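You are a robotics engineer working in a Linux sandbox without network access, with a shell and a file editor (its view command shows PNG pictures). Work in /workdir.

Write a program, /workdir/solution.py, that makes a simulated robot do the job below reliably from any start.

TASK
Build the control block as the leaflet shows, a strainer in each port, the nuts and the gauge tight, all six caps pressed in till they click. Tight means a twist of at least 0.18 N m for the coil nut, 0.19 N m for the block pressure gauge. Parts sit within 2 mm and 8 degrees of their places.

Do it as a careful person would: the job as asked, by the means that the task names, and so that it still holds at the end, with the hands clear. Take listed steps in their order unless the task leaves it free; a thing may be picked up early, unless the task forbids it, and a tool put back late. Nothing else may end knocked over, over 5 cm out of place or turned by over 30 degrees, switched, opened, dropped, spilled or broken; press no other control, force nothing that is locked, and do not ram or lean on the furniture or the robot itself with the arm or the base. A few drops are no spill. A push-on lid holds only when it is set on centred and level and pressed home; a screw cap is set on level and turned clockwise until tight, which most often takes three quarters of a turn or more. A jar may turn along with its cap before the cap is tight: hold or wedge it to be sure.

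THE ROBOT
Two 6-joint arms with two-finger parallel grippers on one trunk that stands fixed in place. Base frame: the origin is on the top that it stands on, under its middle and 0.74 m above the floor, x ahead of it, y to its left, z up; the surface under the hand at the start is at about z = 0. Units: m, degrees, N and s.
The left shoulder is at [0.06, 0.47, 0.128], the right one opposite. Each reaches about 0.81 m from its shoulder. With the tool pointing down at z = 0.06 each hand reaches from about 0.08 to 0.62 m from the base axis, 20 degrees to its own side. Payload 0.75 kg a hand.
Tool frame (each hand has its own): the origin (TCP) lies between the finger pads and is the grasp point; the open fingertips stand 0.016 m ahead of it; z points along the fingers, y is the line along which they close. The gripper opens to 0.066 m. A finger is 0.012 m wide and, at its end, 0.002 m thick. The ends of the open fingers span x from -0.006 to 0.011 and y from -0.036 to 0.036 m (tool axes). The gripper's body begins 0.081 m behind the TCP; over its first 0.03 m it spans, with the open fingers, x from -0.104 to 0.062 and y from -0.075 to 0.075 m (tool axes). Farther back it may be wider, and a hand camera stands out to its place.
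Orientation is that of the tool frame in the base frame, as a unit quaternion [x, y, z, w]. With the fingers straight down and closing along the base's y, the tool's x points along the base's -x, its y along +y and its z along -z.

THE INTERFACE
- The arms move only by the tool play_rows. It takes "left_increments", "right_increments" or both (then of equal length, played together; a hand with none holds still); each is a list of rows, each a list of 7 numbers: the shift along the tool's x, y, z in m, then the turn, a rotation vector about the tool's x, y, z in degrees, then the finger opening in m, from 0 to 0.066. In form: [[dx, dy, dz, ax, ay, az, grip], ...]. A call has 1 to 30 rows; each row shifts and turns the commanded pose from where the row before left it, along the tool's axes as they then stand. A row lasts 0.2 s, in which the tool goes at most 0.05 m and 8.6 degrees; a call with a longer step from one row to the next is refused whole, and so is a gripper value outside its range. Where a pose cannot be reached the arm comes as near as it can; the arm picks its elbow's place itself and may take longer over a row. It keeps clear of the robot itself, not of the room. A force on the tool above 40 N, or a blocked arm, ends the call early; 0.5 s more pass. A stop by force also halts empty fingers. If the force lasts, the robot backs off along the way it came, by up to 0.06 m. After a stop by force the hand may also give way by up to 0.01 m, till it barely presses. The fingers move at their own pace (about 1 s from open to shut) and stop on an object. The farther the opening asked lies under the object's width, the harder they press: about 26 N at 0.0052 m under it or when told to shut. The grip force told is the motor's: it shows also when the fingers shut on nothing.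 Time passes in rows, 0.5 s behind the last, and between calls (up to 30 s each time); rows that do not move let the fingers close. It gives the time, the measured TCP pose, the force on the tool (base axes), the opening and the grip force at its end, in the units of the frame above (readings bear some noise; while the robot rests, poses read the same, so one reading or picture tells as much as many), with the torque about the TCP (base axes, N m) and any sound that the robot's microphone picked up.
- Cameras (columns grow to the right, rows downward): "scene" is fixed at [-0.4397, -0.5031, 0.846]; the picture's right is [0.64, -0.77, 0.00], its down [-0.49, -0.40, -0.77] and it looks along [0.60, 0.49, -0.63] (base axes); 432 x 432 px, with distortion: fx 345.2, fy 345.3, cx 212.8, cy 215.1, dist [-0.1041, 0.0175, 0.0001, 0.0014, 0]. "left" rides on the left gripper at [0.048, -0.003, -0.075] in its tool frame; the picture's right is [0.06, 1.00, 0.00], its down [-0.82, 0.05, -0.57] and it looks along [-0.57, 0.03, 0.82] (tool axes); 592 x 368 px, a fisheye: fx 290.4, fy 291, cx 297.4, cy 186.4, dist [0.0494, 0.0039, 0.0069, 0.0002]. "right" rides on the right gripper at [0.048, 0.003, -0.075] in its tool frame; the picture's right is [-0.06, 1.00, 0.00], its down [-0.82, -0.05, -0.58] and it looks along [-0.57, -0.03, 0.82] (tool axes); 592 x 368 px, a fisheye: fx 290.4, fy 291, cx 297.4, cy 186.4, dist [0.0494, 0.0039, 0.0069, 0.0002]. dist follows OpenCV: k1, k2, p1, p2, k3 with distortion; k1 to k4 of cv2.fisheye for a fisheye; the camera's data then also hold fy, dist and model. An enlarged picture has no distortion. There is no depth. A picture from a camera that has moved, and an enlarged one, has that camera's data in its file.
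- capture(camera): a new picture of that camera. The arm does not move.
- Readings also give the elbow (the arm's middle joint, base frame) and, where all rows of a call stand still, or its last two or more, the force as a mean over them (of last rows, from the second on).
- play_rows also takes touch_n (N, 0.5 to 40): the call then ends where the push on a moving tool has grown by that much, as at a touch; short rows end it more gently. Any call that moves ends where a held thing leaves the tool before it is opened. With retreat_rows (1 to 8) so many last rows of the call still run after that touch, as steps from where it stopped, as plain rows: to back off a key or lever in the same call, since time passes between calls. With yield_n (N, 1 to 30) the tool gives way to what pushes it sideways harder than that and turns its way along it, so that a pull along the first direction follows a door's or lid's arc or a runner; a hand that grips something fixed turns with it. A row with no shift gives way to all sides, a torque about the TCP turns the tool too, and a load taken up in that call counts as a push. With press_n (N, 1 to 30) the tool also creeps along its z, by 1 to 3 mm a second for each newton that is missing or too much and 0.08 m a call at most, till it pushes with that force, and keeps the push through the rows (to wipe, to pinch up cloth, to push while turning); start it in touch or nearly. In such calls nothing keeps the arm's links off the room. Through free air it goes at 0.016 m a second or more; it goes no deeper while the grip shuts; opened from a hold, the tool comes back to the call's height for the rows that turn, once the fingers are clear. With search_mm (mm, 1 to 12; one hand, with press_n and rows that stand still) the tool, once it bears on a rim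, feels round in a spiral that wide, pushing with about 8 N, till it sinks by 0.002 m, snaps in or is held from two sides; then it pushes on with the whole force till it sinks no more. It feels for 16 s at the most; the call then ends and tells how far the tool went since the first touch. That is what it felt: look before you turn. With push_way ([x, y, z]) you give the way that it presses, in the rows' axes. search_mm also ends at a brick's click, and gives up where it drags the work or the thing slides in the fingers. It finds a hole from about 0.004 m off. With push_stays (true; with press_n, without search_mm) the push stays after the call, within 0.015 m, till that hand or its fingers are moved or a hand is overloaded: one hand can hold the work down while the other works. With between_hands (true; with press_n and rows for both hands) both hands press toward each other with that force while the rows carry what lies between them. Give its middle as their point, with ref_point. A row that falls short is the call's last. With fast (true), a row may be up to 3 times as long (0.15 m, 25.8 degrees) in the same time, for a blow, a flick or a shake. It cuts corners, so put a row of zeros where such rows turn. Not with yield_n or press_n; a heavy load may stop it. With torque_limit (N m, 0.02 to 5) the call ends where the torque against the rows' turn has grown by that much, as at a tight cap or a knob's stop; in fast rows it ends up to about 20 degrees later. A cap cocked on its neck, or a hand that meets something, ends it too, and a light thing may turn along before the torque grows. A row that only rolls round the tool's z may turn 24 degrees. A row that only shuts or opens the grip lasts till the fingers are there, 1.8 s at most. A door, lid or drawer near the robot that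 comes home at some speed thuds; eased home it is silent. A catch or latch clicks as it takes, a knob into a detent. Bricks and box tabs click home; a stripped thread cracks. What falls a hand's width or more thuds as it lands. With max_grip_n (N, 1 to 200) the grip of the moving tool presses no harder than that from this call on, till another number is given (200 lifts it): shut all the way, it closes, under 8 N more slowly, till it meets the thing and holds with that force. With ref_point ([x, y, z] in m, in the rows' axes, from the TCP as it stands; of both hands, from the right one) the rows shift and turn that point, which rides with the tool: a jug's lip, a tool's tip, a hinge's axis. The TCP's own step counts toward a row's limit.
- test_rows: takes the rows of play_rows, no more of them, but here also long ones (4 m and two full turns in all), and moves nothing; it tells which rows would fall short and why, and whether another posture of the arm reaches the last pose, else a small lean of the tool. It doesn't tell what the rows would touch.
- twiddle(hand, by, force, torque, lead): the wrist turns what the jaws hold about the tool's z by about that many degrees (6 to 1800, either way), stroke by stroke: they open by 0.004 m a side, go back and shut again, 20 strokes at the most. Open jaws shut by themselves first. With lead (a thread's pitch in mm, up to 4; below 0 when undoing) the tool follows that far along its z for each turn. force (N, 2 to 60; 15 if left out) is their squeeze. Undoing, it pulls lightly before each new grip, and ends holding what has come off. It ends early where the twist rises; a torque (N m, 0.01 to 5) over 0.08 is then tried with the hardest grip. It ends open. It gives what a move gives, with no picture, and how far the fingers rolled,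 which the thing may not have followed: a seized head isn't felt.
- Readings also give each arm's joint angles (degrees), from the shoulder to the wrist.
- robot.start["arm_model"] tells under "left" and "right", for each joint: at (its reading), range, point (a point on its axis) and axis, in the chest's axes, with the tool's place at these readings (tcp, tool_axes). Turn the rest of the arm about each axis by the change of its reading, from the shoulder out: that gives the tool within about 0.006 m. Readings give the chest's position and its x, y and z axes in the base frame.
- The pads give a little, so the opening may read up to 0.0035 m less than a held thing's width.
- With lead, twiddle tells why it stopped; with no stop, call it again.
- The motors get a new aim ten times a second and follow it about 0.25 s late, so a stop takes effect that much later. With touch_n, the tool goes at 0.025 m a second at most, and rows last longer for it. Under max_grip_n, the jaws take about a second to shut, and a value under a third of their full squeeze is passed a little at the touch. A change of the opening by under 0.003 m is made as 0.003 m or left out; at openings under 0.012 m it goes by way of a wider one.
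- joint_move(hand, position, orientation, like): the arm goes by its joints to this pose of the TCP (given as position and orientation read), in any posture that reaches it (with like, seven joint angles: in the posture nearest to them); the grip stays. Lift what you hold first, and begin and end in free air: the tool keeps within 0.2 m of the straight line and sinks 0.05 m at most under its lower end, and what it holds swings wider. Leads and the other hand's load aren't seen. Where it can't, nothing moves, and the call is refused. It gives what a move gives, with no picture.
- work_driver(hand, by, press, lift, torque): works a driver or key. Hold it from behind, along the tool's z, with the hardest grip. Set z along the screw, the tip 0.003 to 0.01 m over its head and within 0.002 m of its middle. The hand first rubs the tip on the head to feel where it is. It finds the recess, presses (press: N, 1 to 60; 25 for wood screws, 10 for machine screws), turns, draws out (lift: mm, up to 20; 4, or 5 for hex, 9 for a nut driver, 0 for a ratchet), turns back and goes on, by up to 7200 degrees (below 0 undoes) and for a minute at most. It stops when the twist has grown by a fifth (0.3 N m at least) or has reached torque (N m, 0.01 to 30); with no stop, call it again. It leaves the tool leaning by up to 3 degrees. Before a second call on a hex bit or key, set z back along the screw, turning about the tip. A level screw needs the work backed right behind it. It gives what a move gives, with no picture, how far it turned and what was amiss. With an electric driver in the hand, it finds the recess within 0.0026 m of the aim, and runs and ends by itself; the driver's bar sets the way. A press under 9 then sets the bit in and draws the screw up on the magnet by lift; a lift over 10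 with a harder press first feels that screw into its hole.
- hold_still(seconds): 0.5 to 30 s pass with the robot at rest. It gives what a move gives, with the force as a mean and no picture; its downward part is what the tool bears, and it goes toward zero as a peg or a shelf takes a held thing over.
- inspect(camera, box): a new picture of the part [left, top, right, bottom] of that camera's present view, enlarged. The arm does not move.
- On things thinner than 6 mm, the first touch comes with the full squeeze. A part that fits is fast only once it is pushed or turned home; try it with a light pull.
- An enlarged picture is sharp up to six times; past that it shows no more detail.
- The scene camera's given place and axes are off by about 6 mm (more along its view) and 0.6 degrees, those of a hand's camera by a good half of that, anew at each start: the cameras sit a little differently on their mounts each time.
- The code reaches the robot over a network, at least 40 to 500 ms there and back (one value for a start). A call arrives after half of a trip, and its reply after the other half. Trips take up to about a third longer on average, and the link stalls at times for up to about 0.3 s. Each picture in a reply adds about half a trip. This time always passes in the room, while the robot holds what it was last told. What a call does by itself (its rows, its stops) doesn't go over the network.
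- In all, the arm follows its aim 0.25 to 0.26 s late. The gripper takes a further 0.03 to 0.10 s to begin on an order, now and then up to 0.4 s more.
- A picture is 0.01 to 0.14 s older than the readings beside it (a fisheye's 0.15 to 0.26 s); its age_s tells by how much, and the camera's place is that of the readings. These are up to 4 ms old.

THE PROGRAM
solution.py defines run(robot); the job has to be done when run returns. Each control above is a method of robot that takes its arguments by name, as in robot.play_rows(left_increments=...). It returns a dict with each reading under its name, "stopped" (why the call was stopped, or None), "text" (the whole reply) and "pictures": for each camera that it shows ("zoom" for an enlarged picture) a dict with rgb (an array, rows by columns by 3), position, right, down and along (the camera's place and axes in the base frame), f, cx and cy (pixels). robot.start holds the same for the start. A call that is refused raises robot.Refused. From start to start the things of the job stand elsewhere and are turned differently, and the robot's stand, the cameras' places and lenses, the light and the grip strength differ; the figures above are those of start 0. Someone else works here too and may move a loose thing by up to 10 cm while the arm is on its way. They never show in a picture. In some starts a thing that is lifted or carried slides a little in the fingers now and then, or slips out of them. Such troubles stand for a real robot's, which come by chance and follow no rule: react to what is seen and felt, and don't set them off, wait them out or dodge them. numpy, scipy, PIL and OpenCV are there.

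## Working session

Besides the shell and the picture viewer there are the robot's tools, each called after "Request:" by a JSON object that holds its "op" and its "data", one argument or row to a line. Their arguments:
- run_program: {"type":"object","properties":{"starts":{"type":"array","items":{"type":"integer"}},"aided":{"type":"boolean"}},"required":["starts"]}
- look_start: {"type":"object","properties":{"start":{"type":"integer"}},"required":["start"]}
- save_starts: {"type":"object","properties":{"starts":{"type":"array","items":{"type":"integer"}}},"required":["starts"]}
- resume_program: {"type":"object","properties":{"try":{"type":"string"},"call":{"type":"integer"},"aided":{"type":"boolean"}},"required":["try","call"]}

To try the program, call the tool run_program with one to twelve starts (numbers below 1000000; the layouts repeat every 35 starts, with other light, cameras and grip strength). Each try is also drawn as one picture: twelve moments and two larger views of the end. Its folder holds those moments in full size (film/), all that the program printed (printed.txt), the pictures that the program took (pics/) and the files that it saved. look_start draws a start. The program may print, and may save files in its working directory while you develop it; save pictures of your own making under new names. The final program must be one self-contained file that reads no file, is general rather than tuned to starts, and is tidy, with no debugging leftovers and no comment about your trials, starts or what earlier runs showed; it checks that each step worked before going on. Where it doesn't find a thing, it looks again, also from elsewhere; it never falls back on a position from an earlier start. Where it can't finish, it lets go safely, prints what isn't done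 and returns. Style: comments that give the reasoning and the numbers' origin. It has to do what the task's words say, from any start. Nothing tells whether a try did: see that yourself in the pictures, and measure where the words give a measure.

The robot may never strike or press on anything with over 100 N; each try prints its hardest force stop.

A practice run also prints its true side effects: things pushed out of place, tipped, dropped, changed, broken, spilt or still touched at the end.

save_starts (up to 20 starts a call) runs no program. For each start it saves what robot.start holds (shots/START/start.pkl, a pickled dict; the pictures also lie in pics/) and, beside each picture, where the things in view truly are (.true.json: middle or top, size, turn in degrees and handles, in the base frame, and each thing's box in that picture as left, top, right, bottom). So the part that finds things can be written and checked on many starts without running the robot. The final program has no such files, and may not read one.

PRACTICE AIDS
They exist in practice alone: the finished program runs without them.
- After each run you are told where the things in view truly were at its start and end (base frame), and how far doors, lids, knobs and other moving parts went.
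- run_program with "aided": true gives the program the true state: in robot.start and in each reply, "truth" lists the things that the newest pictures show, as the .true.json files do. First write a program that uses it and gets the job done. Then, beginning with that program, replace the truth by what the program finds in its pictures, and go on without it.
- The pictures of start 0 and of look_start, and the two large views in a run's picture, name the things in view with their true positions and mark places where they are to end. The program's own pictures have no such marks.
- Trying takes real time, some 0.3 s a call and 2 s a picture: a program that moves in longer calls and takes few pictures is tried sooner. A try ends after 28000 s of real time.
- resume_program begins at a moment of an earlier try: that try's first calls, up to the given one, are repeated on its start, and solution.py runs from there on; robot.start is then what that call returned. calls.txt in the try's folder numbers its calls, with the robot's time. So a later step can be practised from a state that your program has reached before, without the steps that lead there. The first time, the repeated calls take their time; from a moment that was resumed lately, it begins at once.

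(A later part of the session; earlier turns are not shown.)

```bash
cd /workdir; cat dev/src/40_room.py dev/src/50_detect.py
```

```text
# ---------------------------------------------------------------- keeping clear of things

class Solid:
    """A box, or a cylinder about its own z if it is round."""

    def __init__(self, T, low, high, round=False):
        low, high = np.array(low, float), np.array(high, float)
        self.half, self.round = (high - low) / 2, round
        self.middle = apply(T, (low + high) / 2)
        self.axes = T[:3, :3]
        ring = ([rz(a)[:2, 0] * 1.04 for a in np.arange(12) * 30 * DEG] if round
                else itertools.product((-1, 1), (-1, 1)))
        self.corners = self.middle + (np.array([(x, y, z) for x, y in ring for z in (-1, 1)]) * self.half) @ self.axes.T
        self.low, self.high = self.corners.min(0), self.corners.max(0)
        self.corners[:, 2] = np.maximum(self.corners[:, 2], 0)  # what lies under the table hides nothing

    def distance(self, X):
        Y = np.abs((X - self.middle) @ self.axes)
        if self.round:
            d = [np.hypot(Y[..., 0], Y[..., 1]) - self.half[0], Y[..., 2] - self.half[2]]
        else:
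            d = [Y[..., k] - self.half[k] for k in range(3)]
        return np.sqrt(sum(np.maximum(e, 0) ** 2 for e in d)) + np.minimum(np.maximum.reduce(d), 0)


def post(T, foot, radius, height):
    return Solid(T, np.array(foot) - (radius, radius, 0), np.array(foot) + (radius, radius, height), round=True)


def block_solids(T):
    solids = [Solid(T, (-0.055, -0.135, 0), (0.055, 0.135, BLOCK_TOP)),
              Solid(T, (-0.065, -0.160, 0), (0.065, 0.160, 0.012)),
              Solid(T, (0.046, -0.060, 0), (0.052, 0.126, 0.080))]
    solids += [post(T, (x, y, 0), 0.0075, 0.020) for x in (-0.054, 0.054) for y in (-0.149, 0.149)]
    solids += [post(T, stem, radius, height) for stem in STEMS for radius, height in ((0.0065, 0.071), (0.014, 0.007))]
    return solids


LEAFLET_FOOT, RACK_SIZE = (0.19, 0.42), (0.06, 0.19)


def leaflet_solids(T):
    """The leaflet's board leans back by 30 degrees from the front edge of its foot; props stand behind it."""
    board = T @ pose((-LEAFLET_FOOT[0] / 2, 0, 0.002), ry(30 * DEG))
    return [Solid(board, (-0.002, -0.212, 0), (0.16, 0.212, 0.335))]


def rack_solids(T):
    return [Solid(T, (-0.031, -0.096, 0), (0.031, 0.096, 0.021))]


def robot_solids():
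    """The camera pole and the two arm bases, 5 mm stouter than they are, as no picture has placed them."""
    here = np.eye(4)
    return [post(here, (0, 0, 0), 0.036, 1.0), post(here, (0, 0, 0), 0.055, 0.085)] + [
        post(here, (*shoulder(hand)[:2], 0), radius, height)
        for hand in SIDE for radius, height in ((0.113, 0.02), (0.075, 0.16))]


def finger_balls(width):
    """Balls (x, y, z, radius) in the tool frame that cover the fingers."""
    balls = []
    for z in (0.0145, 0.011, 0.006, 0.0, -0.007, -0.015, -0.024, -0.034, -0.046, -0.060, -0.074):
        half = np.interp(z, (-0.075, -0.045, 0.016), (0.022, 0.027, 0.0055))
        inner, outer = np.interp(z, (-0.055, 0.016), (0.007, 0)), np.interp(z, (-0.04, 0.016), (0.026, 0.003))
        radius = (outer - inner) / 2
        for x in np.linspace(radius - half, half - radius, 3):
            balls += [(x, side * (width / 2 + inner + radius), z, radius * 1.1) for side in (-1, 1)]
    return np.array(balls)


# The fingers' rail, the bracket on the -x side, the camera on the +x side and the wrist.
BODY_BALLS = np.array(
    [(x, y, -0.093, 0.018) for x in (-0.012, 0.012) for y in np.linspace(-0.066, 0.066, 7)]
    + [(x, y, z, 0.02) for x, z in ((-0.098, -0.110), (-0.075, -0.112), (-0.100, -0.130), (-0.05, -0.125))
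       for y in (-0.01, 0.01)]
    + [(0.05, 0, -0.08, 0.019), (0.045, 0, -0.105, 0.02)] + [(0, 0, z, 0.045) for z in (-0.13, -0.165, -0.2)])
WIDE_HAND = np.r_[finger_balls(OPEN), BODY_BALLS]


def clearance(arm, q, balls, solids):
    """For each row of joint angles, the least gap (up to 4 cm) of the forearm and the tool's balls to the solids."""
    elbow, wrist, tool = links(arm.hand, q + arm.offsets)
    X = np.concatenate([balls[:, :3] @ tool[:, :3, :3].swapaxes(1, 2) + tool[:, None, :3, 3],
                        np.linspace(wrist, elbow, 7, axis=1)], 1)
    X, radius = apply(arm.base, X), np.r_[balls[:, 3], [0.04] * 7]
    low, high = (X - radius[:, None]).min(1) - 0.04, (X + radius[:, None]).max(1) + 0.04
    gap = np.full(len(q), 0.04)
    for solid in solids:
        near = ((low < solid.high) & (high > solid.low)).all(1)
        if near.any():
            gap[near] = np.minimum(gap[near], (solid.distance(X[near]) - radius).min(1))
    return gap


def level_slab(top):
    return Solid(np.eye(4), (-2, -2, -1), (2, 2, top))


def within_reach(arm, T):
    """T, with the fingers leaned away from the shoulder as little as makes it reachable."""
    across = unit(np.cross(T[:3, 3] - shoulder(arm.hand), EZ))
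    for lean in np.arange(0, 60, 3) * DEG:
        leaned = pose(T[:3, 3], turn(across * lean) @ T[:3, :3])
        q = arm.joints_for(leaned)
        if q[2] > JOINT_LOW[2] + 8 * DEG and q[4] < JOINT_HIGH[4] - 2 * DEG:
            return leaned
    return T


LEVERS = np.array([0.6, 0.6, 0.45, 0.2, 0.25, 0.12])  # metres that a radian of each joint moves the hand at most


def plan_route(arm, goal, solids, balls):
    """Joint waypoints from here to the pose `goal`: the shortest free way through a set of way stations.

    The arm trails its aim by up to about 15 mm, so the margin is 18 mm once the ends are left.
    """
    ends = np.array([arm.q, arm.joints_for(goal)])
    if not arm.allows(ends[1]):
        raise Setback("a pose is out of reach")
    snug = clearance(arm, ends, balls, solids) - 2 * MM

    def free(q):
        away = np.abs(q[:, None] - ends) @ LEVERS
        margin = np.minimum((snug + 0.1 * np.maximum(away - 0.03, 0)).min(1), 0.018)
        return clearance(arm, q, balls, solids) >= margin

    def passable(a, b):
        return free(np.linspace(a, b, 2 + int(np.abs(b - a) @ LEVERS / 0.012))).all()

    if passable(*ends):
        return [ends[1]]
    stations = [arm.joints_for(within_reach(arm, moved(T, EZ * height)))
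                for T in (arm.tool, goal) for height in (0.025, 0.05, 0.08, 0.12, 0.17, 0.23)]
    for x, y, z in itertools.product((0.18, 0.27, 0.38), (0.12, 0.25, 0.4), (0.11, 0.19, 0.28)):
        q = arm.joints_for(within_reach(arm, pose((x, -y * SIDE[arm.hand], z), downward(0))))
        stations += [np.r_[q[:5], roll] for roll in (*ends[:, 5], 0)]
    stations = np.array(stations)
    stations = np.r_[ends, stations[arm.allows(stations) & free(stations)]]
    length, checked = norm((stations[:, None] - stations) * LEVERS, axis=2) + 0.02, set()
    for _ in range(400):  # legs are checked only when the shortest way wants them
        previous, route = dijkstra(length, indices=0, return_predecessors=True)[1], [1]
        while route[0] > 0:
            route.insert(0, previous[route[0]])
        if route[0] < 0:
            break
        for leg in set(zip(route, route[1:])) - checked:
            checked.add(leg)
            if not passable(*stations[list(leg)]):
                length[leg] = length[leg[::-1]] = np.inf
        if np.isfinite(length[route[:-1], route[1:]]).all():
            return list(stations[route[1:]])
    raise Setback("no free way for the arm")
# ---------------------------------------------------------------- finding things on the table

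TABLE_COLOUR = np.array([124, 158, 189])  # the blue mat's usual shade, for pictures that show little of it


def colour_masks(view, hidden):
    """Sorts the pixels by colour relative to the table's, which takes out exposure and colour cast.

    `warm` and `green` are logarithms of colour ratios. Measured in pictures under many lights:
    table 0, 0; grey 0.43, 0; brass 1.2, 0.15; yellow 1.6, 0.5; red 1.5, -0.55; green 0.15, 0.65.
    """
    rgb = view.rgb.astype(np.float32) + 8  # the offset calms the noise in dark pixels
    few = rgb[::4, ::4][hidden[::4, ::4] == 0]
    r, g, b = few.T
    few = few[(b > 1.2 * r) & (b > g) & (g > 70) & (g * g > 0.87 * r * b)]  # not the block's violet-blue plate
    r, light, b = np.log(rgb / np.float32(np.median(few, 0) if len(few) > 300 else TABLE_COLOUR)).transpose(2, 0, 1)
    warm, green = r - b, light - (r + b) / 2
    masks = {"green": (green > 0.22) & (warm < 0.6),
             "red": (green < -0.2) & (warm > 0.6),
             "yellow": (warm > 0.6) & (green > np.maximum(0.15, 0.3 * (warm - 0.43))),
             "black": (warm < 0.7) & (green < 0.22) & ((light < -1.2) | (light < -0.5) & (warm > 0.27))}
    coloured = np.any(list(masks.values()), 0)
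    masks["brass"] = (warm > 0.65) & ~coloured
    masks["metal"] = (warm > 0.24) & ~coloured | masks["yellow"]  # overexposed brass looks yellow
    masks["table"] = (np.abs(warm) < 0.2) & (np.abs(green) < 0.1) & (light > -0.9)
    return {name: (mask & (hidden == 0)).astype(np.uint8) for name, mask in masks.items()}


PERCHED = -1  # the rest of a part that lies on something or against it, at any angle


def underside(shape, T):
    """The level on which a part at the pose T rests: the table's or the block's top, if it is near one."""
    low = apply(T, shape.corners)[:, 2].min()
    return next((level for level in (0, BLOCK_TOP + Calibration.FOOT) if -6 * MM < low - level < 2.5 * MM), low)


class Part:
    """A loose part at the pose T, lying in its shape's rest number `rest`; `weight` is how well it was seen."""

    def __init__(self, shape, T, rest=0, weight=0.0):
        self.shape, self.T, self.rest, self.weight = shape, T, rest, weight

    @property
    def middle(self):
        return apply(self.T, self.shape.middle)

    def lumps(self):
        return [apply(self.T, lump) for lump in self.shape.lumps]

    def solids(self):
        return [Solid(self.T, lump.min(0), lump.max(0), self.shape.round) for lump in self.shape.lumps]

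    def refit(self, view, sideways, upward, angle, reaches):
        """Fits the part's pose to the picture, with these doubts; only a perched part may tilt."""
        seen_from, T, middle = inv(view.camera), self.T, self.middle
        tilt = angle if self.rest == PERCHED else 1e-4
        fit = self.shape.fit(view, lambda x: seen_from @ pivoted(middle, nudge(x)) @ T,
                             (sideways, sideways, upward, tilt, tilt, angle), reaches)
        self.T = view.camera @ fit.T
        return fit

    def settle(self, eye):
        """Slides the part along the line of sight, where it is least well placed, onto the level under it."""
        ray = eye - self.middle
        self.T = moved(self.T, ray / ray[2] * (underside(self.shape, self.T) - apply(self.T, self.shape.corners)[:, 2].min()))

    def showing(self, view, hidden):
        """The pixels of the part's silhouette that are not hidden, and their share of the whole."""
        silhouette = view.cover(self.lumps(), view.camera) > 0
        Y = apply(inv(view.camera) @ self.T, self.shape.corners)
        if Y[:, 2].min() < 0.01 or not silhouette.any():
            return silhouette, 0.0
        uv = np.float32(view.pixels(Y))
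        framed, whole = (cv2.contourArea(cv2.convexHull(corners)) for corners in (uv.clip(0, view.size - 1), uv))
        pixels = silhouette & (hidden == 0)
        return pixels, framed / whole * pixels.sum() / silhouette.sum()


def lumps_of(parts):
    return [lump for part in parts for lump in part.lumps()]


class Blob:
    """A patch of one colour in a picture, which may go on behind the pixels `hidden`."""

    def __init__(self, view, contour, hidden):
        self.view, self.hidden = view, hidden
        self.pixels = cv2.drawContours(np.zeros_like(hidden), [contour], 0, 1, -1) > hidden
        self.centre = np.array(cv2.minEnclosingCircle(contour)[0])

    def slide(self, parts):
        """Moves each part on its own level to where its silhouette covers the blob best; returns the overlaps."""
        view, shape, seen_from, overlaps = self.view, parts[0].shape, inv(self.view.camera), []
        zoom = 16 * view.on_level(self.centre, parts[0].middle[2])[1] / (shape.span * view.f)
        window = np.c_[np.eye(2) * zoom, 40 - zoom * self.centre]  # the part fills about 32 px of 80
        inside, unknown = (cv2.warpAffine(np.float32(mask), window, (80, 80), borderValue=border)
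                           for mask, border in ((self.pixels, 0), (self.hidden, 1)))
        outside = np.maximum(1 - inside - unknown, 0)
        for part in parts:
            middle, stamp = part.middle, np.zeros((56, 56), np.uint8)
            T = seen_from @ moved(part.T, view.on_level(self.centre, middle[2])[0] - middle)
            for lump in shape.lumps:
                uv = (view.pixels(apply(T, lump)) - self.centre) * zoom + 28
                cv2.fillConvexPoly(stamp, cv2.convexHull(np.round(uv * 8).astype(np.int32)), 255, cv2.LINE_8, 3)
            stamp = cv2.blur(stamp, (3, 3)).astype(np.float32) ** 2 / 255 ** 2  # takes off the drawn border
            hit, miss = (cv2.matchTemplate(mask, stamp, cv2.TM_CCORR) for mask in (inside, outside))
            _, best, _, at = cv2.minMaxLoc(hit / (inside.sum() + miss + 1e-6))
            part.T = moved(part.T, view.on_level(self.centre + (np.array(at) - 12) / zoom, middle[2])[0] - middle)
            overlaps.append(best)
        return np.array(overlaps)

    def refit(self, part, upward):
        """Fits the part to the edges; returns that fit, a score of edges and overlap, and how much shows."""
        reach = max(4, 0.16 * part.shape.span * self.view.f / norm(part.middle - self.view.camera[:3, 3]))
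        fit = part.refit(self.view, 4 * MM, upward, 0.2, np.geomspace(reach, 3, 4))
        pixels, showing = part.showing(self.view, self.hidden)
        return fit, (pixels & self.pixels).sum() / ((pixels | self.pixels).sum() + 1) * (0.5 + 0.5 * fit.score), showing


def promising(parts, overlaps, most):
    """The numbers of the guesses that overlap best, without those that lie much as a better one does."""
    chosen = []
    for n in np.argsort(-overlaps):
        if overlaps[n] < max(0.55, overlaps.max() - 0.1) or len(chosen) == most:
            break
        if all(norm(rotvec(inv(parts[k].T) @ parts[n].T)) > 45 * DEG for k in chosen):
            chosen.append(n)
    return chosen


def explain_blob(blob, shapes):
    """The part at rest on the table that explains the blob best by silhouette and edges, or None."""
    best, best_score = None, 0.5
    for shape in shapes:
        parts = [Part(shape, pose(R=rz(yaw)) @ lying, rest) for rest, lying in enumerate(shape.rests)
                 for yaw in np.arange(1 if shape.spins(rest) else 18) * 20 * DEG]
        for n in promising(parts, blob.slide(parts), 5):
            fit, score, showing = blob.refit(parts[n], 0.01 * MM)
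            score += 0.03 * (parts[n].rest == 0)
            if score > best_score and fit.share > 0.45:
                # A half-hidden part is easily taken for another one, or for lying another way.
                parts[n].weight = (score * showing) ** 3 / norm(parts[n].middle - blob.view.camera[:3, 3])
                best, best_score = parts[n] if showing > 0.6 else None, score
    return best


def crossing(eyes, points):
    """The point nearest to the lines from each eye through its point."""
    across = [np.eye(3) - np.outer(ray, ray) for ray in unit(np.subtract(points, eyes))]
    return np.linalg.solve(sum(across) + 0.01 * np.eye(3),
                           sum(A @ eye for A, eye in zip(across, eyes)) + 0.01 * np.mean(points, 0))


def explain_perched(blobs, shape, level):
    """The part, at any angle and near the given level, that explains its blobs in several pictures; or None."""
    eyes = [blob.view.camera[:3, 3] for blob in blobs]
    middle = crossing(eyes, [blob.view.on_level(blob.centre, level)[0] for blob in blobs])
    turns = [rz(yaw) @ ry(tilt) @ rz(spin) for tilt in np.arange(13) * 15 * DEG
             for yaw in np.linspace(0, 2 * np.pi, 1 + int(20 * np.sin(tilt)), endpoint=False)
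             for spin in np.arange(1 if shape.round else 16) * 22.5 * DEG]
    guesses = [[Part(shape, pose(middle - R @ shape.middle, R), PERCHED) for R in turns] for _ in blobs]
    overlaps = np.mean([blob.slide(parts) for blob, parts in zip(blobs, guesses)], 0)
    best = None
    for n in promising(guesses[0], overlaps, 8):
        part = guesses[0][n]
        part.T = moved(part.T, crossing(eyes, [parts[n].middle for parts in guesses]) - part.middle)
        scores = [blob.refit(part, 2 * MM)[1] for blob in blobs * 2]
        part.weight = np.mean(scores[len(blobs):])
        if part.weight > (best.weight if best else 0.45):
            best = part
    if best:
        best.settle(np.mean(eyes, 0))
    note('perched', middle, '%.2f' % overlaps.max(), best and best.middle, best and '%.2f' % best.weight)  #D
    return best


def contours_of(mask, noise=3, gaps=3, specks=3):
    """The outlines of a mask's patches, once noise, gaps and then specks of these sizes (px) are gone."""
    for operation, size in ((cv2.MORPH_OPEN, noise), (cv2.MORPH_CLOSE, gaps), (cv2.MORPH_OPEN, specks)):
        mask = cv2.morphologyEx(mask, operation, np.ones((int(size) | 1,) * 2, np.uint8))
        contours = cv2.findContours(mask, cv2.RETR_EXTERNAL, cv2.CHAIN_APPROX_SIMPLE)[0]
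        if operation == cv2.MORPH_CLOSE:  # a bore or a label belongs to its part
            cv2.drawContours(mask, contours, -1, 1, -1)
    return contours


def find_parts(view, masks, hidden):
    """All parts that rest on the table in the picture."""
    found = []
    for colour in ("red", "yellow", "green", "black", "metal"):
        for contour in contours_of(masks[colour]):
            centre, radius = cv2.minEnclosingCircle(contour)
            place, depth = view.on_level(centre, 0.01)
            ray = view.camera[:3, 3] - place
            area, radius = cv2.contourArea(contour) * (depth / view.f) ** 2, radius * depth / view.f
            if area < 80 * MM ** 2 or norm(ray) > 0.6 or ray[2] < 0.55 * norm(ray):
                continue
            blob = Blob(view, contour, hidden)
            brass = masks["brass"][blob.pixels].sum() / (blob.pixels.sum() + 1)
            shapes = [shape for shape in SHAPES if shape.colour == colour and area > 0.4 * shape.span ** 2
                      and radius < 1.6 * shape.span and {NUT: brass > 0.25, STRAINER: 0.05 < brass < 0.75}.get(shape, True)]
            part = explain_blob(blob, shapes)
            if part:
                found.append(part)
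    return found


def telltale(view, shape, hidden):
    """The pixels of a colour that gives the shape away, even against the grey block."""
    return colour_masks(view, hidden)["brass" if shape in (NUT, STRAINER) else shape.colour]


def stray_blobs(view, shape, hidden, distance):
    """Patches of the shape's telltale colour that are about as large as it is at this distance."""
    mask, span = telltale(view, shape, hidden), shape.span * view.f / distance
    if shape is STRAINER:  # only its two rims are brass
        contours = [cv2.convexHull(contour) for contour in contours_of(mask, 1, 1.5 * span, 1)]
    else:
        contours = contours_of(mask, 3, 0.2 * span, 0.25 * span)
    return [Blob(view, contour, hidden) for contour in contours
            if cv2.contourArea(contour) > 0.25 * span ** 2 and cv2.minEnclosingCircle(contour)[1] < 2 * span]


def find_footprint(sights, frame, size, level):
    """The pose of a pale rectangle of known size with bare table round it, or None.

    `sights` are views with their colour masks. They vote on a map round `frame`, near and steep
    views the most; a vote for the table counts double, as a pale pixel may only hide it.
    """
    step, count, band = 0.0025, 440, 6
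    grid = (np.dstack(np.meshgrid(np.arange(count), np.arange(count), [0], indexing="ij"))
            - (count / 2, count / 2, 0)) * step
    votes = np.zeros((2, count, count))
    for view, masks in sights:
        Y = apply(inv(view.camera) @ frame, grid + EZ * level)
        weight = (view.camera[2, 3] / norm(Y, axis=2) ** 2) ** 3 * (Y[..., 2] > 0.02)
        at = view.pixels(np.maximum(Y, (-9, -9, 0.02))).astype(np.float32)
        votes += [share * weight * cv2.remap(masks[name], at, None, cv2.INTER_NEAREST)
                  for name, share in (("metal", 1), ("table", 2))]
    evidence = np.float32((votes[0] - votes[1]) / (votes.sum(0) + 1))
    half, best = np.array(size) / 2 / step, (0.3, None)
    reach = np.arange(-int(norm(half)) - band, int(norm(half)) + band + 1)
    offsets = np.dstack(np.meshgrid(reach, reach, indexing="ij"))
    for yaw in np.arange(-20, 21) * DEG:
        beyond = (np.abs(offsets @ rz(yaw)[:2, :2]) - half).max(2)
        stamp = np.float32(np.clip(-beyond, -1, 1) * (np.abs(beyond) < band))
        score = cv2.filter2D(evidence, -1, stamp / np.abs(stamp).sum(), borderType=cv2.BORDER_CONSTANT)
        if score.max() > best[0]:
            best = score.max(), frame @ pose(grid[np.unravel_index(score.argmax(), score.shape)], rz(yaw))
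    return best[1]
```

```bash
cd /workdir; cat dev/src/60_bench.py
```

```text
# ---------------------------------------------------------------- the bench: what is where, and getting about

def looking_at(point, yaw, lean, distance):
    """The tool pose that has `point` in the camera's free field, 18 degrees off the fingers' way."""
    R = downward(yaw, lean)
    return pose(point - R @ (0.048 - distance * np.sin(18 * DEG), 0, distance * np.cos(18 * DEG) - 0.075), R)


def stock(shape):
    """How many of these the leaflet calls for."""
    return 1 if shape is GAUGE else 3


class Bench:
    """The two arms and all that is known about the things on the table."""

    # Looks at the block for the left arm (mirrored for the right): y on the block, yaw, lean, distance.
    # They turn each wrist joint through most of its range, which tells the joints' offsets apart.
    CALIBRATION_LOOKS = ((0.03, -60, 0, 0.27), (0.05, 0, 0, 0.22), (0.06, 80, 0, 0.22), (0.07, 30, 25, 0.22),
                         (0.08, -60, -25, 0.22), (0, -60, 25, 0.25), (0.06, -150, 20, 0.23),
                         (0.06, -200, 0, 0.21), (0.04, -90, 0, 0.19), (0.10, -60, -10, 0.36))

    def __init__(self, robot):
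        self.arms = [Arm(robot, hand) for hand in SIDE]
        self.calibration = Calibration(self.arms)
        self.fixtures, self.leaflet, self.loose, self.fitted = robot_solids(), [], [], []
        self.unexplored = [level_slab(0.13)]  # until it has been looked at, all that is low may be taken
        self.out, self.wide, self.searches = set(self.arms), {}, 0

    @property
    def block(self):
        return self.calibration.block

    def solids(self, but=None):
        return self.fixtures + self.unexplored + [
            solid for part in self.loose + self.fitted if part is not but for solid in part.solids()]

    def go(self, arm, T, grip=None):
        """Takes an arm to the pose T, once the other one is out of the way."""
        for other in self.out - {arm}:
            self.park(other)
        self.out.add(arm)
        self.travel(arm, T, arm.grip if grip is None else grip)

    def park(self, arm):
        self.travel(arm, pose((0.3, -0.47 * SIDE[arm.hand], 0.3), downward(0)), arm.grip)
        self.out.discard(arm)

    def travel(self, arm, T, grip):
        balls = np.r_[finger_balls(max(grip, arm.width)), BODY_BALLS]
        if arm.load:
            box = list(itertools.product(*np.linspace(arm.load.shape.low, arm.load.shape.high, 3).T))
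            balls = np.r_[balls, np.c_[apply(arm.load.T, box), np.zeros(len(box))]]
        # With the margin, the slab keeps the hand over any part that someone may have moved meanwhile.
        route = plan_route(arm, T, self.solids() + [level_slab(0.04)], balls)
        arm.grip = grip
        arm.follow(route)

    # ---- learning the arms' errors and the place of the block

    def calibrate(self):
        """Finds the block and views it from many sides with each hand; returns the views."""
        for arm in self.arms:
            arm.sync()
        self.find_block()
        # The leaflet's stand has not been seen yet; it would be beyond the block.
        self.unexplored = [Solid(self.block, (0.16, -0.3, 0), (0.4, 0.3, 0.3))]
        views = []
        for arm in self.arms:
            k, good = -SIDE[arm.hand], 0
            for n, (y, yaw, lean, distance) in enumerate(self.CALIBRATION_LOOKS * 2):
                again = n >= len(self.CALIBRATION_LOOKS)
                if again and good >= 7:
                    break
                self.fixtures = robot_solids() + block_solids(self.block)
                T = looking_at(apply(self.block, (0, y * k, BLOCK_TOP)), (yaw - 20 * again) * DEG * k,
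                               lean * DEG, distance + 0.03 * again)
                try:
                    self.go(arm, within_reach(arm, T))
                except Setback:
                    continue
                view = self.wide[arm] = arm.look()
                fit = search_block(view) or fit_block(view, inv(view.camera) @ self.block, 0.005, 0.02, (14, 10, 6, 3, 2))
                if fit.share > 0.6 and fit.count > 80:
                    self.calibration.add(view, fit)
                    good += 1
                views.append(view)
            if good < 5:
                raise Setback(f"the {arm.hand} hand does not see the block well enough")
            arm.mount_doubt = 1.5 * MM
        self.fixtures = robot_solids() + block_solids(self.block)
        return views

    def find_block(self):
        """Looks over the ground that both arms reach, then farther afield."""
        for (x, y), arm in itertools.product(((0.32, 0.05), (0.25, 0), (0.32, 0.2), (0.2, 0.2), (0.4, 0.1)), self.arms):
            k = -SIDE[arm.hand]
            try:
                self.go(arm, within_reach(arm, looking_at(np.array([x, y * k, BLOCK_TOP]), -60 * DEG * k, 0, 0.28)))
            except Setback:
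                continue
            view = arm.look()
            fit = search_block(view)
            if fit:
                self.calibration.add(view, fit)
                return
        raise Setback("the block is nowhere to be seen")

    # ---- looking over the table

    def hidden(self, view, camera=None):
        """The pixels in which the fingers, the fixtures or fitted parts stand."""
        return view.covered([solid.corners for solid in self.fixtures] + lumps_of(self.fitted), camera)

    def hiding(self, view, shape, point, but=None):
        """The pixels in which something hides a part at `point`, or may be taken for it."""
        if shape is GAUGE:  # it is as pale as the block
            return self.hidden(view)
        others = [part for part in self.loose + self.fitted if part is not but]
        alike = view.covered(lumps_of(part for part in others if part.shape.colour == shape.colour))
        higher = [np.maximum(solid.corners, (-9, -9, point[2])) for solid in block_solids(self.block) + robot_solids()
                  if solid.high[2] > point[2]]
        in_front = cv2.dilate(telltale(view, shape, alike), np.ones((9, 9), np.uint8))
        return alike | (view.covered(higher + lumps_of(others)) > in_front)

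    def cells(self, step):
        """Places on the table that an arm can get at."""
        X = np.array([(x, y, 0) for x in np.arange(-0.03, 0.63, step) for y in np.arange(-0.6, 0.61, step)])
        X = X[np.min([norm(X - shoulder(hand), axis=1) for hand in SIDE], 0) < 0.68]
        return X[np.min([solid.distance(X) for solid in self.fixtures], 0) > 0.008]

    def open_spots(self, shape, near):
        """Up to seven places on the table, 7 cm apart, with room for a part; those near `near` come first."""
        cells, spots = self.cells(0.02), []
        room = np.min([solid.distance(cells + EZ * 0.01) for solid in self.solids()], 0) - shape.span
        appeal = np.minimum(room, 0.04) - 0.12 * norm((cells - near) * (2, 1, 0), axis=1)
        appeal[room < 0.01] = -np.inf
        while len(spots) < 7 and np.isfinite(appeal.max()):
            spots.append(cells[appeal.argmax()])
            appeal[norm(cells - spots[-1], axis=1) < 0.07] = -np.inf
        return spots

    def in_sight(self, view, camera, cells):
        """On which cells a part would be seen whole, and not too much aslant."""
        hidden = np.pad(self.hidden(view, camera)[::4, ::4], 1, constant_values=1)
        hidden = cv2.dilate(hidden, np.ones((7, 7), np.uint8))
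        seen = unit(camera[:3, 3] - cells)[:, 2] > np.cos(42 * DEG)
        for z in (0, 0.03):
            Y = np.maximum(apply(inv(camera), cells + EZ * z), (-9, -9, MM))
            at = np.clip(view.pixels(Y) / 4 + 1, 0, len(hidden) - 1).astype(int)
            seen &= hidden[at[:, 1], at[:, 0]] == 0
        return seen

    def scan(self, cells, interest, distance=0.32):
        """Yields wide views, each time the one that shows the most unseen interest for the least travel."""
        options, solids = [], self.solids()
        for arm, x, y in itertools.product(self.arms, (0.05, 0.18, 0.31, 0.44, 0.55), (0, 0.12, 0.25, 0.38, 0.5)):
            for yaw in np.arange(8) * 45 * DEG + self.searches:  # each search looks from new sides
                T = within_reach(arm, looking_at(np.array([x, -y * SIDE[arm.hand], 0]), yaw, -10 * DEG, distance))
                q, view = arm.joints_for(T), self.wide[arm]
                if arm.allows(q) and clearance(arm, q[None], WIDE_HAND, solids) > 0.025:
                    options.append((arm, T, q, self.in_sight(view, T @ view.in_tool, cells)))
        while options:
            gains = [interest[seen].sum() / (1 + 2 * (arm not in self.out) + np.abs(q - arm.q).max() / 2)
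                     for arm, _, q, seen in options]
            arm, T, q, seen = options.pop(int(np.argmax(gains)))
            if interest[seen].sum() < 2:
                return
            try:
                self.go(arm, T, OPEN)
            except Setback:
                continue
            view = arm.look()
            interest = interest * ~self.in_sight(view, view.camera, cells)
            yield view

    def survey(self, views):
        """Completes the calibration's views to a map of the leaflet, the rack and the parts."""
        cells = self.cells(0.025)
        unseen = ~np.any([self.in_sight(view, view.camera, cells) for view in views], 0)
        views = views + list(itertools.islice(self.scan(cells, unseen * 1.0), 16))
        for size, level, solids in ((LEAFLET_FOOT, 0, leaflet_solids), (RACK_SIZE, 0.01, rack_solids)):
            T = find_footprint(((view, colour_masks(view, self.hidden(view))) for view in views), self.block, size, level)
            if T is not None:
                self.fixtures += solids(T)
                if size == LEAFLET_FOOT:
                    self.leaflet, self.unexplored = solids(T), []
        for view in views:
            self.update(view)

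    def missing(self, shape):
        known = self.loose + self.fitted + [arm.load for arm in self.arms if arm.load]
        return stock(shape) - sum(part.shape is shape for part in known)

    def look_anew(self, point, distance, before):
        """A view of a point with a clear line of sight, unlike the views `before`, for little travel; or None."""
        options, solids = [], self.solids()
        for arm, yaw, lean in itertools.product(self.arms, np.arange(12) * 30 * DEG, (10 * DEG, -10 * DEG)):
            T = within_reach(arm, looking_at(point, yaw + self.searches, lean, distance))
            q, ray = arm.joints_for(T), unit(apply(T, arm.lens[:3, 3]) - point)
            if arm.allows(q) and clearance(arm, q[None], WIDE_HAND, solids) > 0.02 and apply(inv(T), point)[0] < 0.03:
                line = point + np.linspace(0.025, 0.15, 12)[:, None] * ray
                gap = min(0.02, *(solid.distance(line).min() for solid in solids if solid not in self.unexplored))
                novelty = min([0.7] + [angle_between(ray, view.camera[:3, 3] - point) for view in before])
                options.append((novelty + 30 * gap - 0.25 * (arm not in self.out) - 0.03 * np.abs(q - arm.q).max(), arm, T))
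        for _, arm, T in sorted(options, key=lambda option: -option[0])[:6]:
            try:
                self.go(arm, T, OPEN)
            except Setback:
                continue
            return arm.look(point, distance / 2.5)

    def over_block(self):
        """Yields two views each of both ends of the block and of its middle."""
        for y in (0.085, -0.085, 0):
            views = []
            while len(views) < 2 and (view := self.look_anew(apply(self.block, (0, y, BLOCK_TOP)), 0.26, views)):
                views.append(view)
                yield view

    def search(self, shape, near=None):
        """Looks for missing parts of a shape: round the point `near`, on the block, then all over the table."""
        cells, studied = self.cells(0.02), []
        interest = np.ones(len(cells))
        if near is not None:
            interest += 200 * np.exp(-norm((cells - near)[:, :2], axis=1) / 0.05)
        self.searches += 1
        self.unexplored.append(Solid(self.block, (-0.02, -0.06, 0), (0.05, 0.12, STEM_TOP + shape.span)))  # it may hang there
        table = self.scan(cells, interest, 0.28)
        for view in itertools.chain(itertools.islice(table, 3), self.over_block(), table):
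            self.update(view)
            for point in self.strays(view, shape, cells):
                if self.missing(shape) > 0 and all(norm(point - other) > 0.025 for other in studied):
                    studied.append(point)
                    self.study(shape, view, point)
            if self.missing(shape) <= 0:
                break
        self.unexplored.pop()

    def strays(self, view, shape, cells):
        """Places within reach where the picture shows the shape's colour and no known thing explains it."""
        hidden = self.hiding(view, shape, EZ) | view.covered([solid.corners for solid in self.leaflet + robot_solids()])
        eye, points = view.camera[:3, 3], []
        for blob in stray_blobs(view, shape, hidden, eye[2]):
            line = np.linspace(eye, view.on_level(blob.centre, 0)[0], 100)
            gaps = np.min([solid.distance(line) for solid in self.fixtures + [level_slab(0)] if not solid.round], 0)
            point = line[np.argmax(gaps < 0.5 * shape.span)]
            if norm((cells - point)[:, :2], axis=1).min() < 0.08 and unit(eye - point)[2] > 0.6:
                points.append(point)
        return points

    def study(self, shape, view, point):
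        """Follows up what a view shows towards `point`, and takes it into the map if it has that shape.

        Each further view adds a line of sight, so the next one can be aimed at where these cross.
        """
        note('study', shape.name, point)  #D
        views, eyes, points, blobs = [view], [view.camera[:3, 3]], [point], []
        while len(blobs) < 3 and len(views) < 3 + len(eyes) and len(views) < 7:
            view = self.look_anew(point, 0.18 + shape.span, views)
            if view is None:
                break
            views.append(view)
            self.update(view)
            if self.missing(shape) <= 0:
                return
            view.hidden, eye, matches = self.hiding(view, shape, point), view.camera[:3, 3], []
            for blob in stray_blobs(view, shape, view.hidden, apply(inv(view.camera), point)[2]):
                seen = view.on_level(blob.centre, point[2])[0]
                middle = crossing(eyes + [eye], points + [seen])
                off = norm(np.cross(middle - eye, unit(seen - eye))) + 0.1 * norm(middle - point)
                if off < 0.4 * shape.span + 0.008 and -0.01 < middle[2] < 0.17:
                    matches.append((off, blob, seen, middle))
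            if matches:
                _, blob, seen, middle = min(matches, key=lambda match: match[0])
                blobs += [blob] * int(norm(middle - point) < 0.035)  # farther off, the frame may cut it
                eyes, points, point = eyes + [eye], points + [seen], middle
            note('  aim', len(matches), point, view=view)  #D
        part = len(blobs) > 1 and explain_perched(blobs, shape, point[2])
        if part:
            self.loose.append(part)

    def reconsider(self, part):
        """Forgets a part and what lies next to it, and looks there anew."""
        view = self.look_anew(part.middle, 0.22, [])
        for other in self.loose:
            other.weight *= norm(other.middle - part.middle) > 0.06
        self.loose.remove(part)
        if view:
            self.update(view)

    def update(self, view):
        """Takes a view into the map of loose parts."""
        hidden = self.hidden(view)
        masks = colour_masks(view, hidden)
        found = [part for part in find_parts(view, masks, hidden) if part.weight > 0.3]
        for part in self.loose[:]:
            pixels, showing = part.showing(view, hidden)
            # From afar, the arm's remaining error may shift a small part's picture by half its size.
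            if showing > 0.5 and unit(view.camera[:3, 3] - part.middle)[2] > 0.7:
                if masks["table"][cv2.dilate(np.uint8(pixels), np.ones((7, 7), np.uint8)) > hidden].mean() > 0.9:
                    self.loose.remove(part)
        for part in sorted(found, key=lambda part: part.weight):
            rivals = [other for other in self.loose
                      if norm((other.middle - part.middle)[:2]) < 0.55 * (other.shape.span + part.shape.span)]
            if all(other.weight * 0.8 < part.weight for other in rivals):
                self.loose = [other for other in self.loose if other not in rivals] + [part]
        for shape in SHAPES:  # there are no spare parts, so the least well seen of too many is stale or false
            for _ in range(-self.missing(shape)):
                self.loose.remove(min((part for part in self.loose if part.shape is shape),
                                      key=lambda part: (part in found, part.weight)))

    def confirm(self, view, planned):
        """The part that a close view shows where `planned` was expected, measured finely."""
        planned.weight, shape = 0, planned.shape
        if planned.rest != PERCHED:
            self.update(view)
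        for part in self.loose:
            if part.shape is shape and part.rest == planned.rest and norm(part.middle - planned.middle) < 0.015:
                if shape.reversible and planned.T[:3, 2] @ part.T[:3, 2] < 0:
                    part.T = part.T @ shape.flip
                if shape.round:
                    part.T = pose(part.T[:3, 3], swing(planned.T[:3, 2], part.T[:3, 2]) @ planned.T[:3, :3])
                if norm(rotvec(inv(planned.T) @ part.T)) > 15 * DEG:
                    break
                view.hidden = self.hiding(view, shape, part.middle, part)
                before = part.T  #D
                fit = part.refit(view, 3 * MM, 2 * MM, 0.1, (24, 14, 8, 4, 3))
                note('confirm', fit, offset(pose(part.middle), part.T @ inv(before if part is planned else planned.T) @ pose(part.middle)), 'new' * (part is not planned), view=view, fit=(shape, fit.T))  #D
                if fit.share > 0.5:
                    part.settle(view.camera[:3, 3])
                    return part
                self.loose.remove(part)
                break
        raise Setback(f"the {shape.name} is not as it was seen before")
```

```bash
cd /workdir; cat dev/src/70_plan.py dev/src/90_run.py
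```

```text
# ---------------------------------------------------------------- choosing arm, grip and way

HOVER = 0.045  # the hand stops this far over a part to look at it
ROOMS = (0.012, 0.009, 0.006, 0.004)  # the fingers open this much wider than the part, as space allows
RELAY = 5.0  # setting a part down and taking it anew, in the units of effort()


class Seat:
    """Where a part belongs. `home` is its pose there; its foot meets the hole or the stem `mouth`
    higher up, and the fingers can take it down to `handed` over home."""

    def __init__(self, shape, home, mouth, handed):
        self.shape, self.home, self.mouth, self.handed = shape, home, mouth, handed
        self.on_stem, self.snaps = shape in (SPACER, COIL, NUT), shape in (PORT_CAP, TERMINAL_CAP)
        self.twist = {NUT: 0.18, GAUGE: 0.19}.get(shape)  # N m that the task calls tight
        self.part, self.clicked, self.pushes, self.done = None, False, 0, False

    def at_home(self):
        return self.part is not None and (self.part.T - self.home)[2, 3] < 2 * MM


@functools.cache
def grips_of(shape):
    """Tool poses in the part's frame, from all round each closing axis, and the widths they hold."""
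    grips, widths = [], []
    for axis, width, point, least, most in shape.holds:
        sides = (1,) if shape.round and axis is EY else (1, -1)  # a round part's spin gives the other side
        for angle, side in itertools.product((*range(-170, 181, 10), -135, -45, 45, 135), sides):
            if least <= abs(angle) <= most:
                R = swing(EY, axis) @ ry(angle * DEG) @ np.diag([-side, side, -1.0])
                grips.append(pose(point - R @ PAD, R))
                widths.append(width)
    return np.array(grips), np.array(widths)


def headroom(tools, width, level):
    """How far the tool poses must be raised to keep the open fingers' ends 1.5 mm over the level."""
    x, y, z = np.moveaxis(np.abs(tools[..., 2, :3]), -1, 0)
    return np.maximum(level + 1.5 * MM + 0.0058 * x + (width / 2 + 0.008) * y + 0.016 * z - tools[..., 2, 3], 0)


def opening_for(arm, tool, width, solids):
    """The opening that leaves the fingers about as much room outside as inside."""
    q = arm.joints_for(moved(tool, EZ * np.array([[0], [0.008], [0.02]])))
    solids = standing_over(apply(tool, PAD)[2] - 4 * MM, solids)
    gaps = [min(room / 2, 1.5 * clearance(arm, q, finger_balls(width + room), solids).min()) for room in ROOMS]
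    return width + ROOMS[np.argmax(gaps)]


def standing_over(level, solids):
    """The solids that the fingers can meet while they stay over that level."""
    return [solid for solid in solids if solid.high[2] > level + MM]


def strain(value, easy, most):
    """No effort up to `easy`. Beyond it, more than two relays, so that only a part in a fix is taken so."""
    share = (value - easy) / (most - easy)
    return np.where(share > 1, np.inf, 2 * RELAY * (share > 0) * (1 + share))


def effort(arm, tools, width, solids, heights, level=0.0):
    """How awkward the tool poses are, when raised by each of `heights`; infinite if they cannot be taken.

    One unit is a lean of 30 degrees, an elbow 15 degrees into its weak stretch, a hand 6 mm into
    the berth that the robot keeps from itself (as if its fingers were wide open), or a gap of 7 mm.
    """
    q = arm.joints_for(moved(tools, EZ * np.array(heights)[:, None, None]))
    spare = np.minimum(q - JOINT_LOW + np.eye(6)[2] * 4 * DEG, JOINT_HIGH - q).min((0, 2))  # for corrections on the spot
    cost = np.where(arm.allows(q).all(0), strain(-spare, -3.5 * DEG, -1.5 * DEG), np.inf)
    cost += (np.arccos(np.clip(-tools[:, 2, 2], -1, 1)) / (30 * DEG)) ** 2
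    cost += (np.maximum(45 * DEG - q[..., 2].min(0), 0) / (15 * DEG)) ** 2
    hand = forward(arm.hand, q[0])[:, :3] @ np.c_[WIDE_HAND[:, :3], np.ones(len(WIDE_HAND))].T
    foot = norm(hand - np.c_[[*shoulder(arm.hand)[:2], 0.06]], axis=1) - WIDE_HAND[:, 3]
    cost += (np.maximum(arm.berth - foot.min(1), 0) / (6 * MM)) ** 2
    gap = np.full(len(tools), 0.014)
    for raised, (balls, near) in itertools.product(q, ((BODY_BALLS, solids + [level_slab(0)]),
                                                       (finger_balls(width + 6 * MM), standing_over(level, solids)))):
        alive = np.isfinite(cost) & (gap > -MM)
        if alive.any():
            gap[alive] = np.minimum(gap[alive], clearance(arm, raised[alive], balls, near))
    return cost + 0.014 / np.maximum(gap, MM) - 1 + strain(-gap, -MM, MM)  # the fingers can open 1 mm less a side


class Planner:
    """Finds the least effort by which parts of one shape get to their seats.

    A part may have to be set down on the way: to pass it to the other arm, to stand it up or to
    take it at another angle. `whim` adds chance to the efforts, so that a retry goes another way.
    """

    def __init__(self, bench, shape, whim=0.0):
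        self.bench, self.shape, self.whim = bench, shape, whim
        self.grips, self.widths = grips_of(shape)
        self.spins = pose(R=rz(np.arange(36 if shape.round else 1) * 10 * DEG))
        self.random = np.random.default_rng(round(whim * 1000))

    def reckon(self, places, grips, widths, solids, heights, lean, level=0.0, bearable=np.inf):
        """For each place, arm and grip: the least effort, and the part's pose spun about its axis to suit."""
        spun = np.array(places)[:, None] @ self.spins
        tools = spun[:, :, None] @ grips
        lift = headroom(tools, widths, level)
        askew = np.abs(tools[..., 2, 1])  # one finger over the other
        pain = (strain(np.arccos(np.clip(-tools[..., 2, 2], -1, 1)), lean, 1.3 * lean) + strain(lift, 3 * MM, 5 * MM)
                + strain(askew, np.sin(22 * DEG), np.sin(35 * DEG)) + 6 * askew)
        cost = np.full((len(self.bench.arms), *pain.shape), np.inf)
        for (k, arm), width in itertools.product(enumerate(self.bench.arms), set(widths)):
            these = (pain < bearable) & (widths == width)
            if these.any():
                cost[k][these] = effort(arm, moved(tools[these], EZ * lift[these, None]), width, solids, heights, level)
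        cost = (cost + pain + self.whim * self.random.random(cost.shape)).swapaxes(0, 1)
        return cost.min(2), spun[np.arange(len(spun))[:, None, None], cost.argmin(2)]

    def at_rest(self, places, grips, widths, but=None, bearable=np.inf):
        return self.reckon(places, grips, widths, self.bench.solids(but), (0, 0.015, HOVER), 51 * DEG,
                           underside(self.shape, places[0]), bearable)

    def at_seat(self, seat, grips, widths, but=None):
        """A straight push is best made with straight fingers, so a lean is limited to about 30 degrees here."""
        low = seat.handed + 5 * MM * (seat.shape is STRAINER)  # the fingers' ends stop on the block there
        heights = np.linspace(0, seat.mouth + 0.008 - low, 3)
        cost, places = self.reckon([moved(seat.home, EZ * low)], grips, widths, self.bench.solids(but), heights, 33 * DEG)
        return cost[0], moved(places[0], -EZ * low)

    def relays(self, lying):
        """Open places on the table in front of the block, as (pose, rest); in all rests, if `lying`."""
        spots = self.bench.open_spots(self.shape, (0.19, 0, 0))
        return [(pose(spot, rz(yaw)) @ resting, rest) for rest, resting in enumerate(self.shape.rests)
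                if rest == 0 or lying and rest != self.shape.wobbly for spot in spots[:4 if rest else None]
                for yaw in np.arange(1 if self.shape.spins(rest) else 8) * 45 * DEG]

    def regrips(self, relays):
        """The effort of each arm and grip at each relay."""
        return self.at_rest([T for T, _ in relays], self.grips, self.widths, bearable=RELAY)[0]

    def onward(self, seat, regrips, but=None):
        """The effort left once an arm has a grip, and once the part rests at each relay."""
        left = self.at_seat(seat, self.grips, self.widths, but)[0]
        for _ in range(4):
            resting = RELAY + (regrips + left).min((1, 2))
            left = np.minimum(left, (regrips + resting[:, None, None]).min(0))
        return left, resting

    def choose_pick(self, parts, seats):
        """The easiest job out of the best sharing of the parts among the seats.

        Returns seat, arm, part, grip and width, or None if no grip will do.
        """
        regrips = self.regrips(self.relays(any(part.rest for part in parts)))
        ends = [np.eye(4), self.shape.flip] if self.shape.reversible else [np.eye(4)]
        picks = [self.at_rest(part.T @ ends, self.grips, self.widths, part) for part in parts]
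        onward = [self.onward(seat, regrips, parts[0])[0] for seat in seats]
        total = np.array([[cost + left for left in onward] for cost, _ in picks])
        least = np.minimum(total.min((2, 3, 4)), 1000)
        p, s = min(zip(*linear_sum_assignment(least)), key=least.__getitem__)
        if least[p, s] < 1000:
            end, k, g = np.unravel_index(total[p, s].argmin(), total[p, s].shape)
            parts[p].T = picks[p][1][end, k, g]
            self.least = least[p, s]  #D
            return seats[s], self.bench.arms[k], parts[p], self.grips[g], self.widths[g]

    def choose_release(self, arm, seat):
        """Where the part goes as it truly lies in the hand: its pose, and its rest if that is not the seat."""
        k, grip, width = self.bench.arms.index(arm), inv(arm.load.T), np.array([arm.width + 1.4 * MM])
        direct, place = self.at_seat(seat, grip[None], width)
        if direct[k, 0] > RELAY:
            relays = self.relays(arm.load.rest or self.whim)
            cost, spun = self.at_rest([T for T, _ in relays], grip[None], width)
            cost = cost[:, k, 0] + self.onward(seat, self.regrips(relays))[1]
            if cost.min() < direct[k, 0]:
                return spun[cost.argmin(), k, 0], relays[cost.argmin()][1]
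        if np.isinf(direct[k, 0]):
            raise Setback(f"no place for the {self.shape.name} as it lies in the hand")
        return place[k, 0], None
# ---------------------------------------------------------------- the job

class Job:
    """Works through the leaflet's steps: strainers, port caps, gauge, spacers, coils, nuts, terminal caps."""
    PATIENCE = 14  # setbacks in a row after which a step is given up

    def __init__(self, robot):
        self.bench, self.seats, self.seat, self.lost_at = Bench(robot), {}, None, None

    def lay_out(self):
        """The seats' heights (mm over the table) were found by letting each part down onto the block."""
        for shape, places, home, mouth, handed in (
                (STRAINER, PORTS, 25, 56, 43), (PORT_CAP, PORTS, 48, 56, 48), (GAUGE, [GAUGE_HOLE], 44, 56, 52),
                (SPACER, STEMS, 65, 127, 65), (COIL, STEMS, 74, 127, 74), (NUT, STEMS, 118, 127, 123),
                (TERMINAL_CAP, STEMS + COIL.SOCKET, 94, 102, 94)):
            self.seats[shape] = [Seat(shape, self.bench.block @ pose((*place[:2], home * MM)),
                                      (mouth - home) * MM, (handed - home) * MM) for place in places]

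    def undone(self):
        return [seat for seats in self.seats.values() for seat in seats if not seat.done]

    def work(self):
        steps = setbacks = 0
        while (not self.seats or self.undone()) and setbacks <= self.PATIENCE and steps <= 3 * self.PATIENCE:
            left, steps = len(self.undone()), steps + 1
            checkpoint(self)  #D
            try:
                if self.seats:
                    self.advance(self.seats[self.undone()[0].shape], setbacks)
                else:
                    self.bench.survey(self.bench.calibrate())
                    self.lay_out()
            except Exception as setback:  # whatever it was, backing off and looking again is the remedy
                print(f"{self.undone()[0].shape.name if left else 'survey'}: {setback}")
                isinstance(setback, Setback) or note('CRASH', traceback.format_exc())  #D
                setbacks += 1
                self.recover()
            if len(self.undone()) != left:
                steps = setbacks = 0

    def advance(self, seats, setbacks):
        """Takes the next step towards filling these seats."""
        bench, shape = self.bench, seats[0].shape
        for seat in seats:
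            if seat.part and not seat.done:
                return self.finish(seat)
        planner = Planner(bench, shape, whim=0.7 * setbacks)
        arm = next((arm for arm in bench.arms if arm.load), None)
        if arm and setbacks % 4 == 3:  # it will not go as it is held
            self.lost_at = put_aside(bench, arm)
            return
        if arm is None:
            parts = [part for part in bench.loose if part.shape is shape]
            # A lost part may be in the way of the others; one that was never seen may be behind them.
            if bench.missing(shape) > 0 and not (parts and setbacks > 3):
                return self.find(seats)
            parts = [part for part in parts if part.rest == PERCHED] or parts
            choice = planner.choose_pick(parts, [seat for seat in seats if not seat.part])
            if choice is None:
                bench.reconsider(parts[0])
                raise Setback("no grip gets one to its place")
            self.seat, arm, part, grip, width = choice
            self.lost_at = part.middle
            note('\nPICK', shape.name, seats.index(self.seat), arm.hand, part.middle[:3], 'rest%d lean%.0f w%.0f e%.0f' % (part.rest, angle_between((part.T @ grip)[:3, 2], -EZ) / DEG, width * 1e3, planner.least))  #D
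            pick(bench, arm, part, grip, width)
        place, rest = planner.choose_release(arm, self.seat)
        note('\nTO', 'seat' if rest is None else 'rest%d' % rest, place[:2, 3], 'lean%.0f' % (angle_between((place @ inv(arm.load.T))[:3, 2], -EZ) / DEG))  #D
        self.lost_at = place[:3, 3]
        if rest is not None:
            set_down(bench, arm, place, rest)
        elif not self.occupied(self.seat, insert(bench, arm, self.seat, place)):
            raise Setback("it is not seen in its place")

    def views_of(self, seat):
        """Yields close pictures of the seat, the first from the robot's side."""
        bench, point = self.bench, seat.home[:3, 3] + EZ * min(seat.shape.high[2], 0.03)
        arm = min(bench.arms, key=lambda arm: norm(point - shoulder(arm.hand)) - 0.08 * (arm in bench.out))
        for yaw in (35, 80, -10, 125):
            try:
                bench.go(arm, within_reach(arm, looking_at(point, SIDE[arm.hand] * yaw * DEG, 0, 0.17)), 0.05)
            except Setback:
                continue
            yield arm.look(point, seat.shape.span + 0.02)

    def occupied(self, seat, view):
        """Whether the picture shows a part in the seat; the map follows what it shows."""
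        T = height_in_seat(self.bench, view, seat, sorted({0, seat.handed, min(seat.mouth, seat.handed + 5 * MM)}))
        if seat.part:
            self.bench.fitted.remove(seat.part)
        seat.part = None if T is None else Part(seat.shape, T, PERCHED)
        if seat.part:
            self.bench.fitted.append(seat.part)
        return T is not None

    def finish(self, seat):
        """Tightens or presses what needs it, and counts the seat as done if the part is seen at home."""
        note('\nFINISH', seat.shape.name)  #D
        self.lost_at = seat.home[:3, 3]
        if seat.twist:
            tighten(self.bench, seat)
        elif seat.snaps and not seat.clicked:
            push_home(self.bench, seat)
        elif seat.at_home():
            seat.done = True
            return
        if not any(self.occupied(seat, view) and seat.at_home() for view in self.views_of(seat)):
            if seat.part and seat.shape in (SPACER, COIL):  # it has jammed on the stem and must come off again
                self.bench.fitted.remove(seat.part)
                self.bench.loose.append(seat.part)
                seat.part = None
            raise Setback("it is not seen at home")
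        if seat.snaps and not seat.clicked:
            if seat.pushes < 3:
                raise Setback("no click was heard")
            print(f"{seat.shape.name}: no click was heard, but it sits at home and gives no further")
        if seat.shape is NUT:
            self.aim_at_socket(self.seats[NUT].index(seat))
        seat.done = True

    def aim_at_socket(self, n):
        """The nut may have taken its coil along as far as the rail allows, and the socket with it."""
        coil, cap = self.seats[COIL][n], self.seats[TERMINAL_CAP][n]
        for view in self.views_of(coil):
            T = height_in_seat(self.bench, view, coil, [0])
            if T is not None:
                coil.part.T, cap.home[:2, 3] = T, apply(T, COIL.SOCKET)[:2]
                return
        raise Setback("the coil under the nut cannot be made out")

    def find(self, seats):
        """Looks for a part that is unaccounted for; it may have fallen into a seat."""
        for seat in seats:
            if not seat.part and self.lost_at is not None and norm((seat.home[:3, 3] - self.lost_at)[:2]) < 0.08:
                if any(self.occupied(seat, view) for view in itertools.islice(self.views_of(seat), 2)):
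                    return
        self.bench.search(seats[0].shape, self.lost_at)
        if self.bench.missing(seats[0].shape) > 0:
            raise Setback("one is nowhere to be seen")

    def recover(self):
        """After a setback: notes a lost load, frees the fingers and draws the hand straight up."""
        for arm in self.bench.out:
            try:
                if arm.load and not arm.holding():
                    self.lost_at, arm.load = arm.tool[:3, 3], None
                if not arm.load and arm.grip == 0:
                    arm.set_grip(arm.width + 0.008)
                tips = apply(arm.tool @ arm.load.T, arm.load.shape.corners) if arm.load else apply(arm.tool, [PAD])
                over_block = (np.abs(apply(inv(self.bench.block), arm.tool[:3, 3]))[:2] < (0.09, 0.17)).all()
                rise = (STEM_TOP + 0.015 if over_block else 0.05) - tips[:, 2].min()
                if rise > 0:
                    arm.rise(rise)
            except Setback as setback:
                print(f"while backing off: {setback}")

    def leave(self):
        """Lays down what is still held, takes the hands away and tells what is not done."""
        for arm in self.bench.arms:
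            for _ in range(3):
                try:
                    if arm.load:
                        put_aside(self.bench, arm)
                    if arm in self.bench.out:
                        self.bench.park(arm)
                except Setback as setback:
                    print(f"while leaving: {setback}")
                    self.recover()
        for shape in SHAPES:
            count = sum(not seat.done for seat in self.seats[shape]) if self.seats else stock(shape)
            if count:
                print(f"not done: {count} of {stock(shape)} {shape.name}(s)")


def run(robot):
    job = Job(robot)
    job.work()
    job.leave()
```

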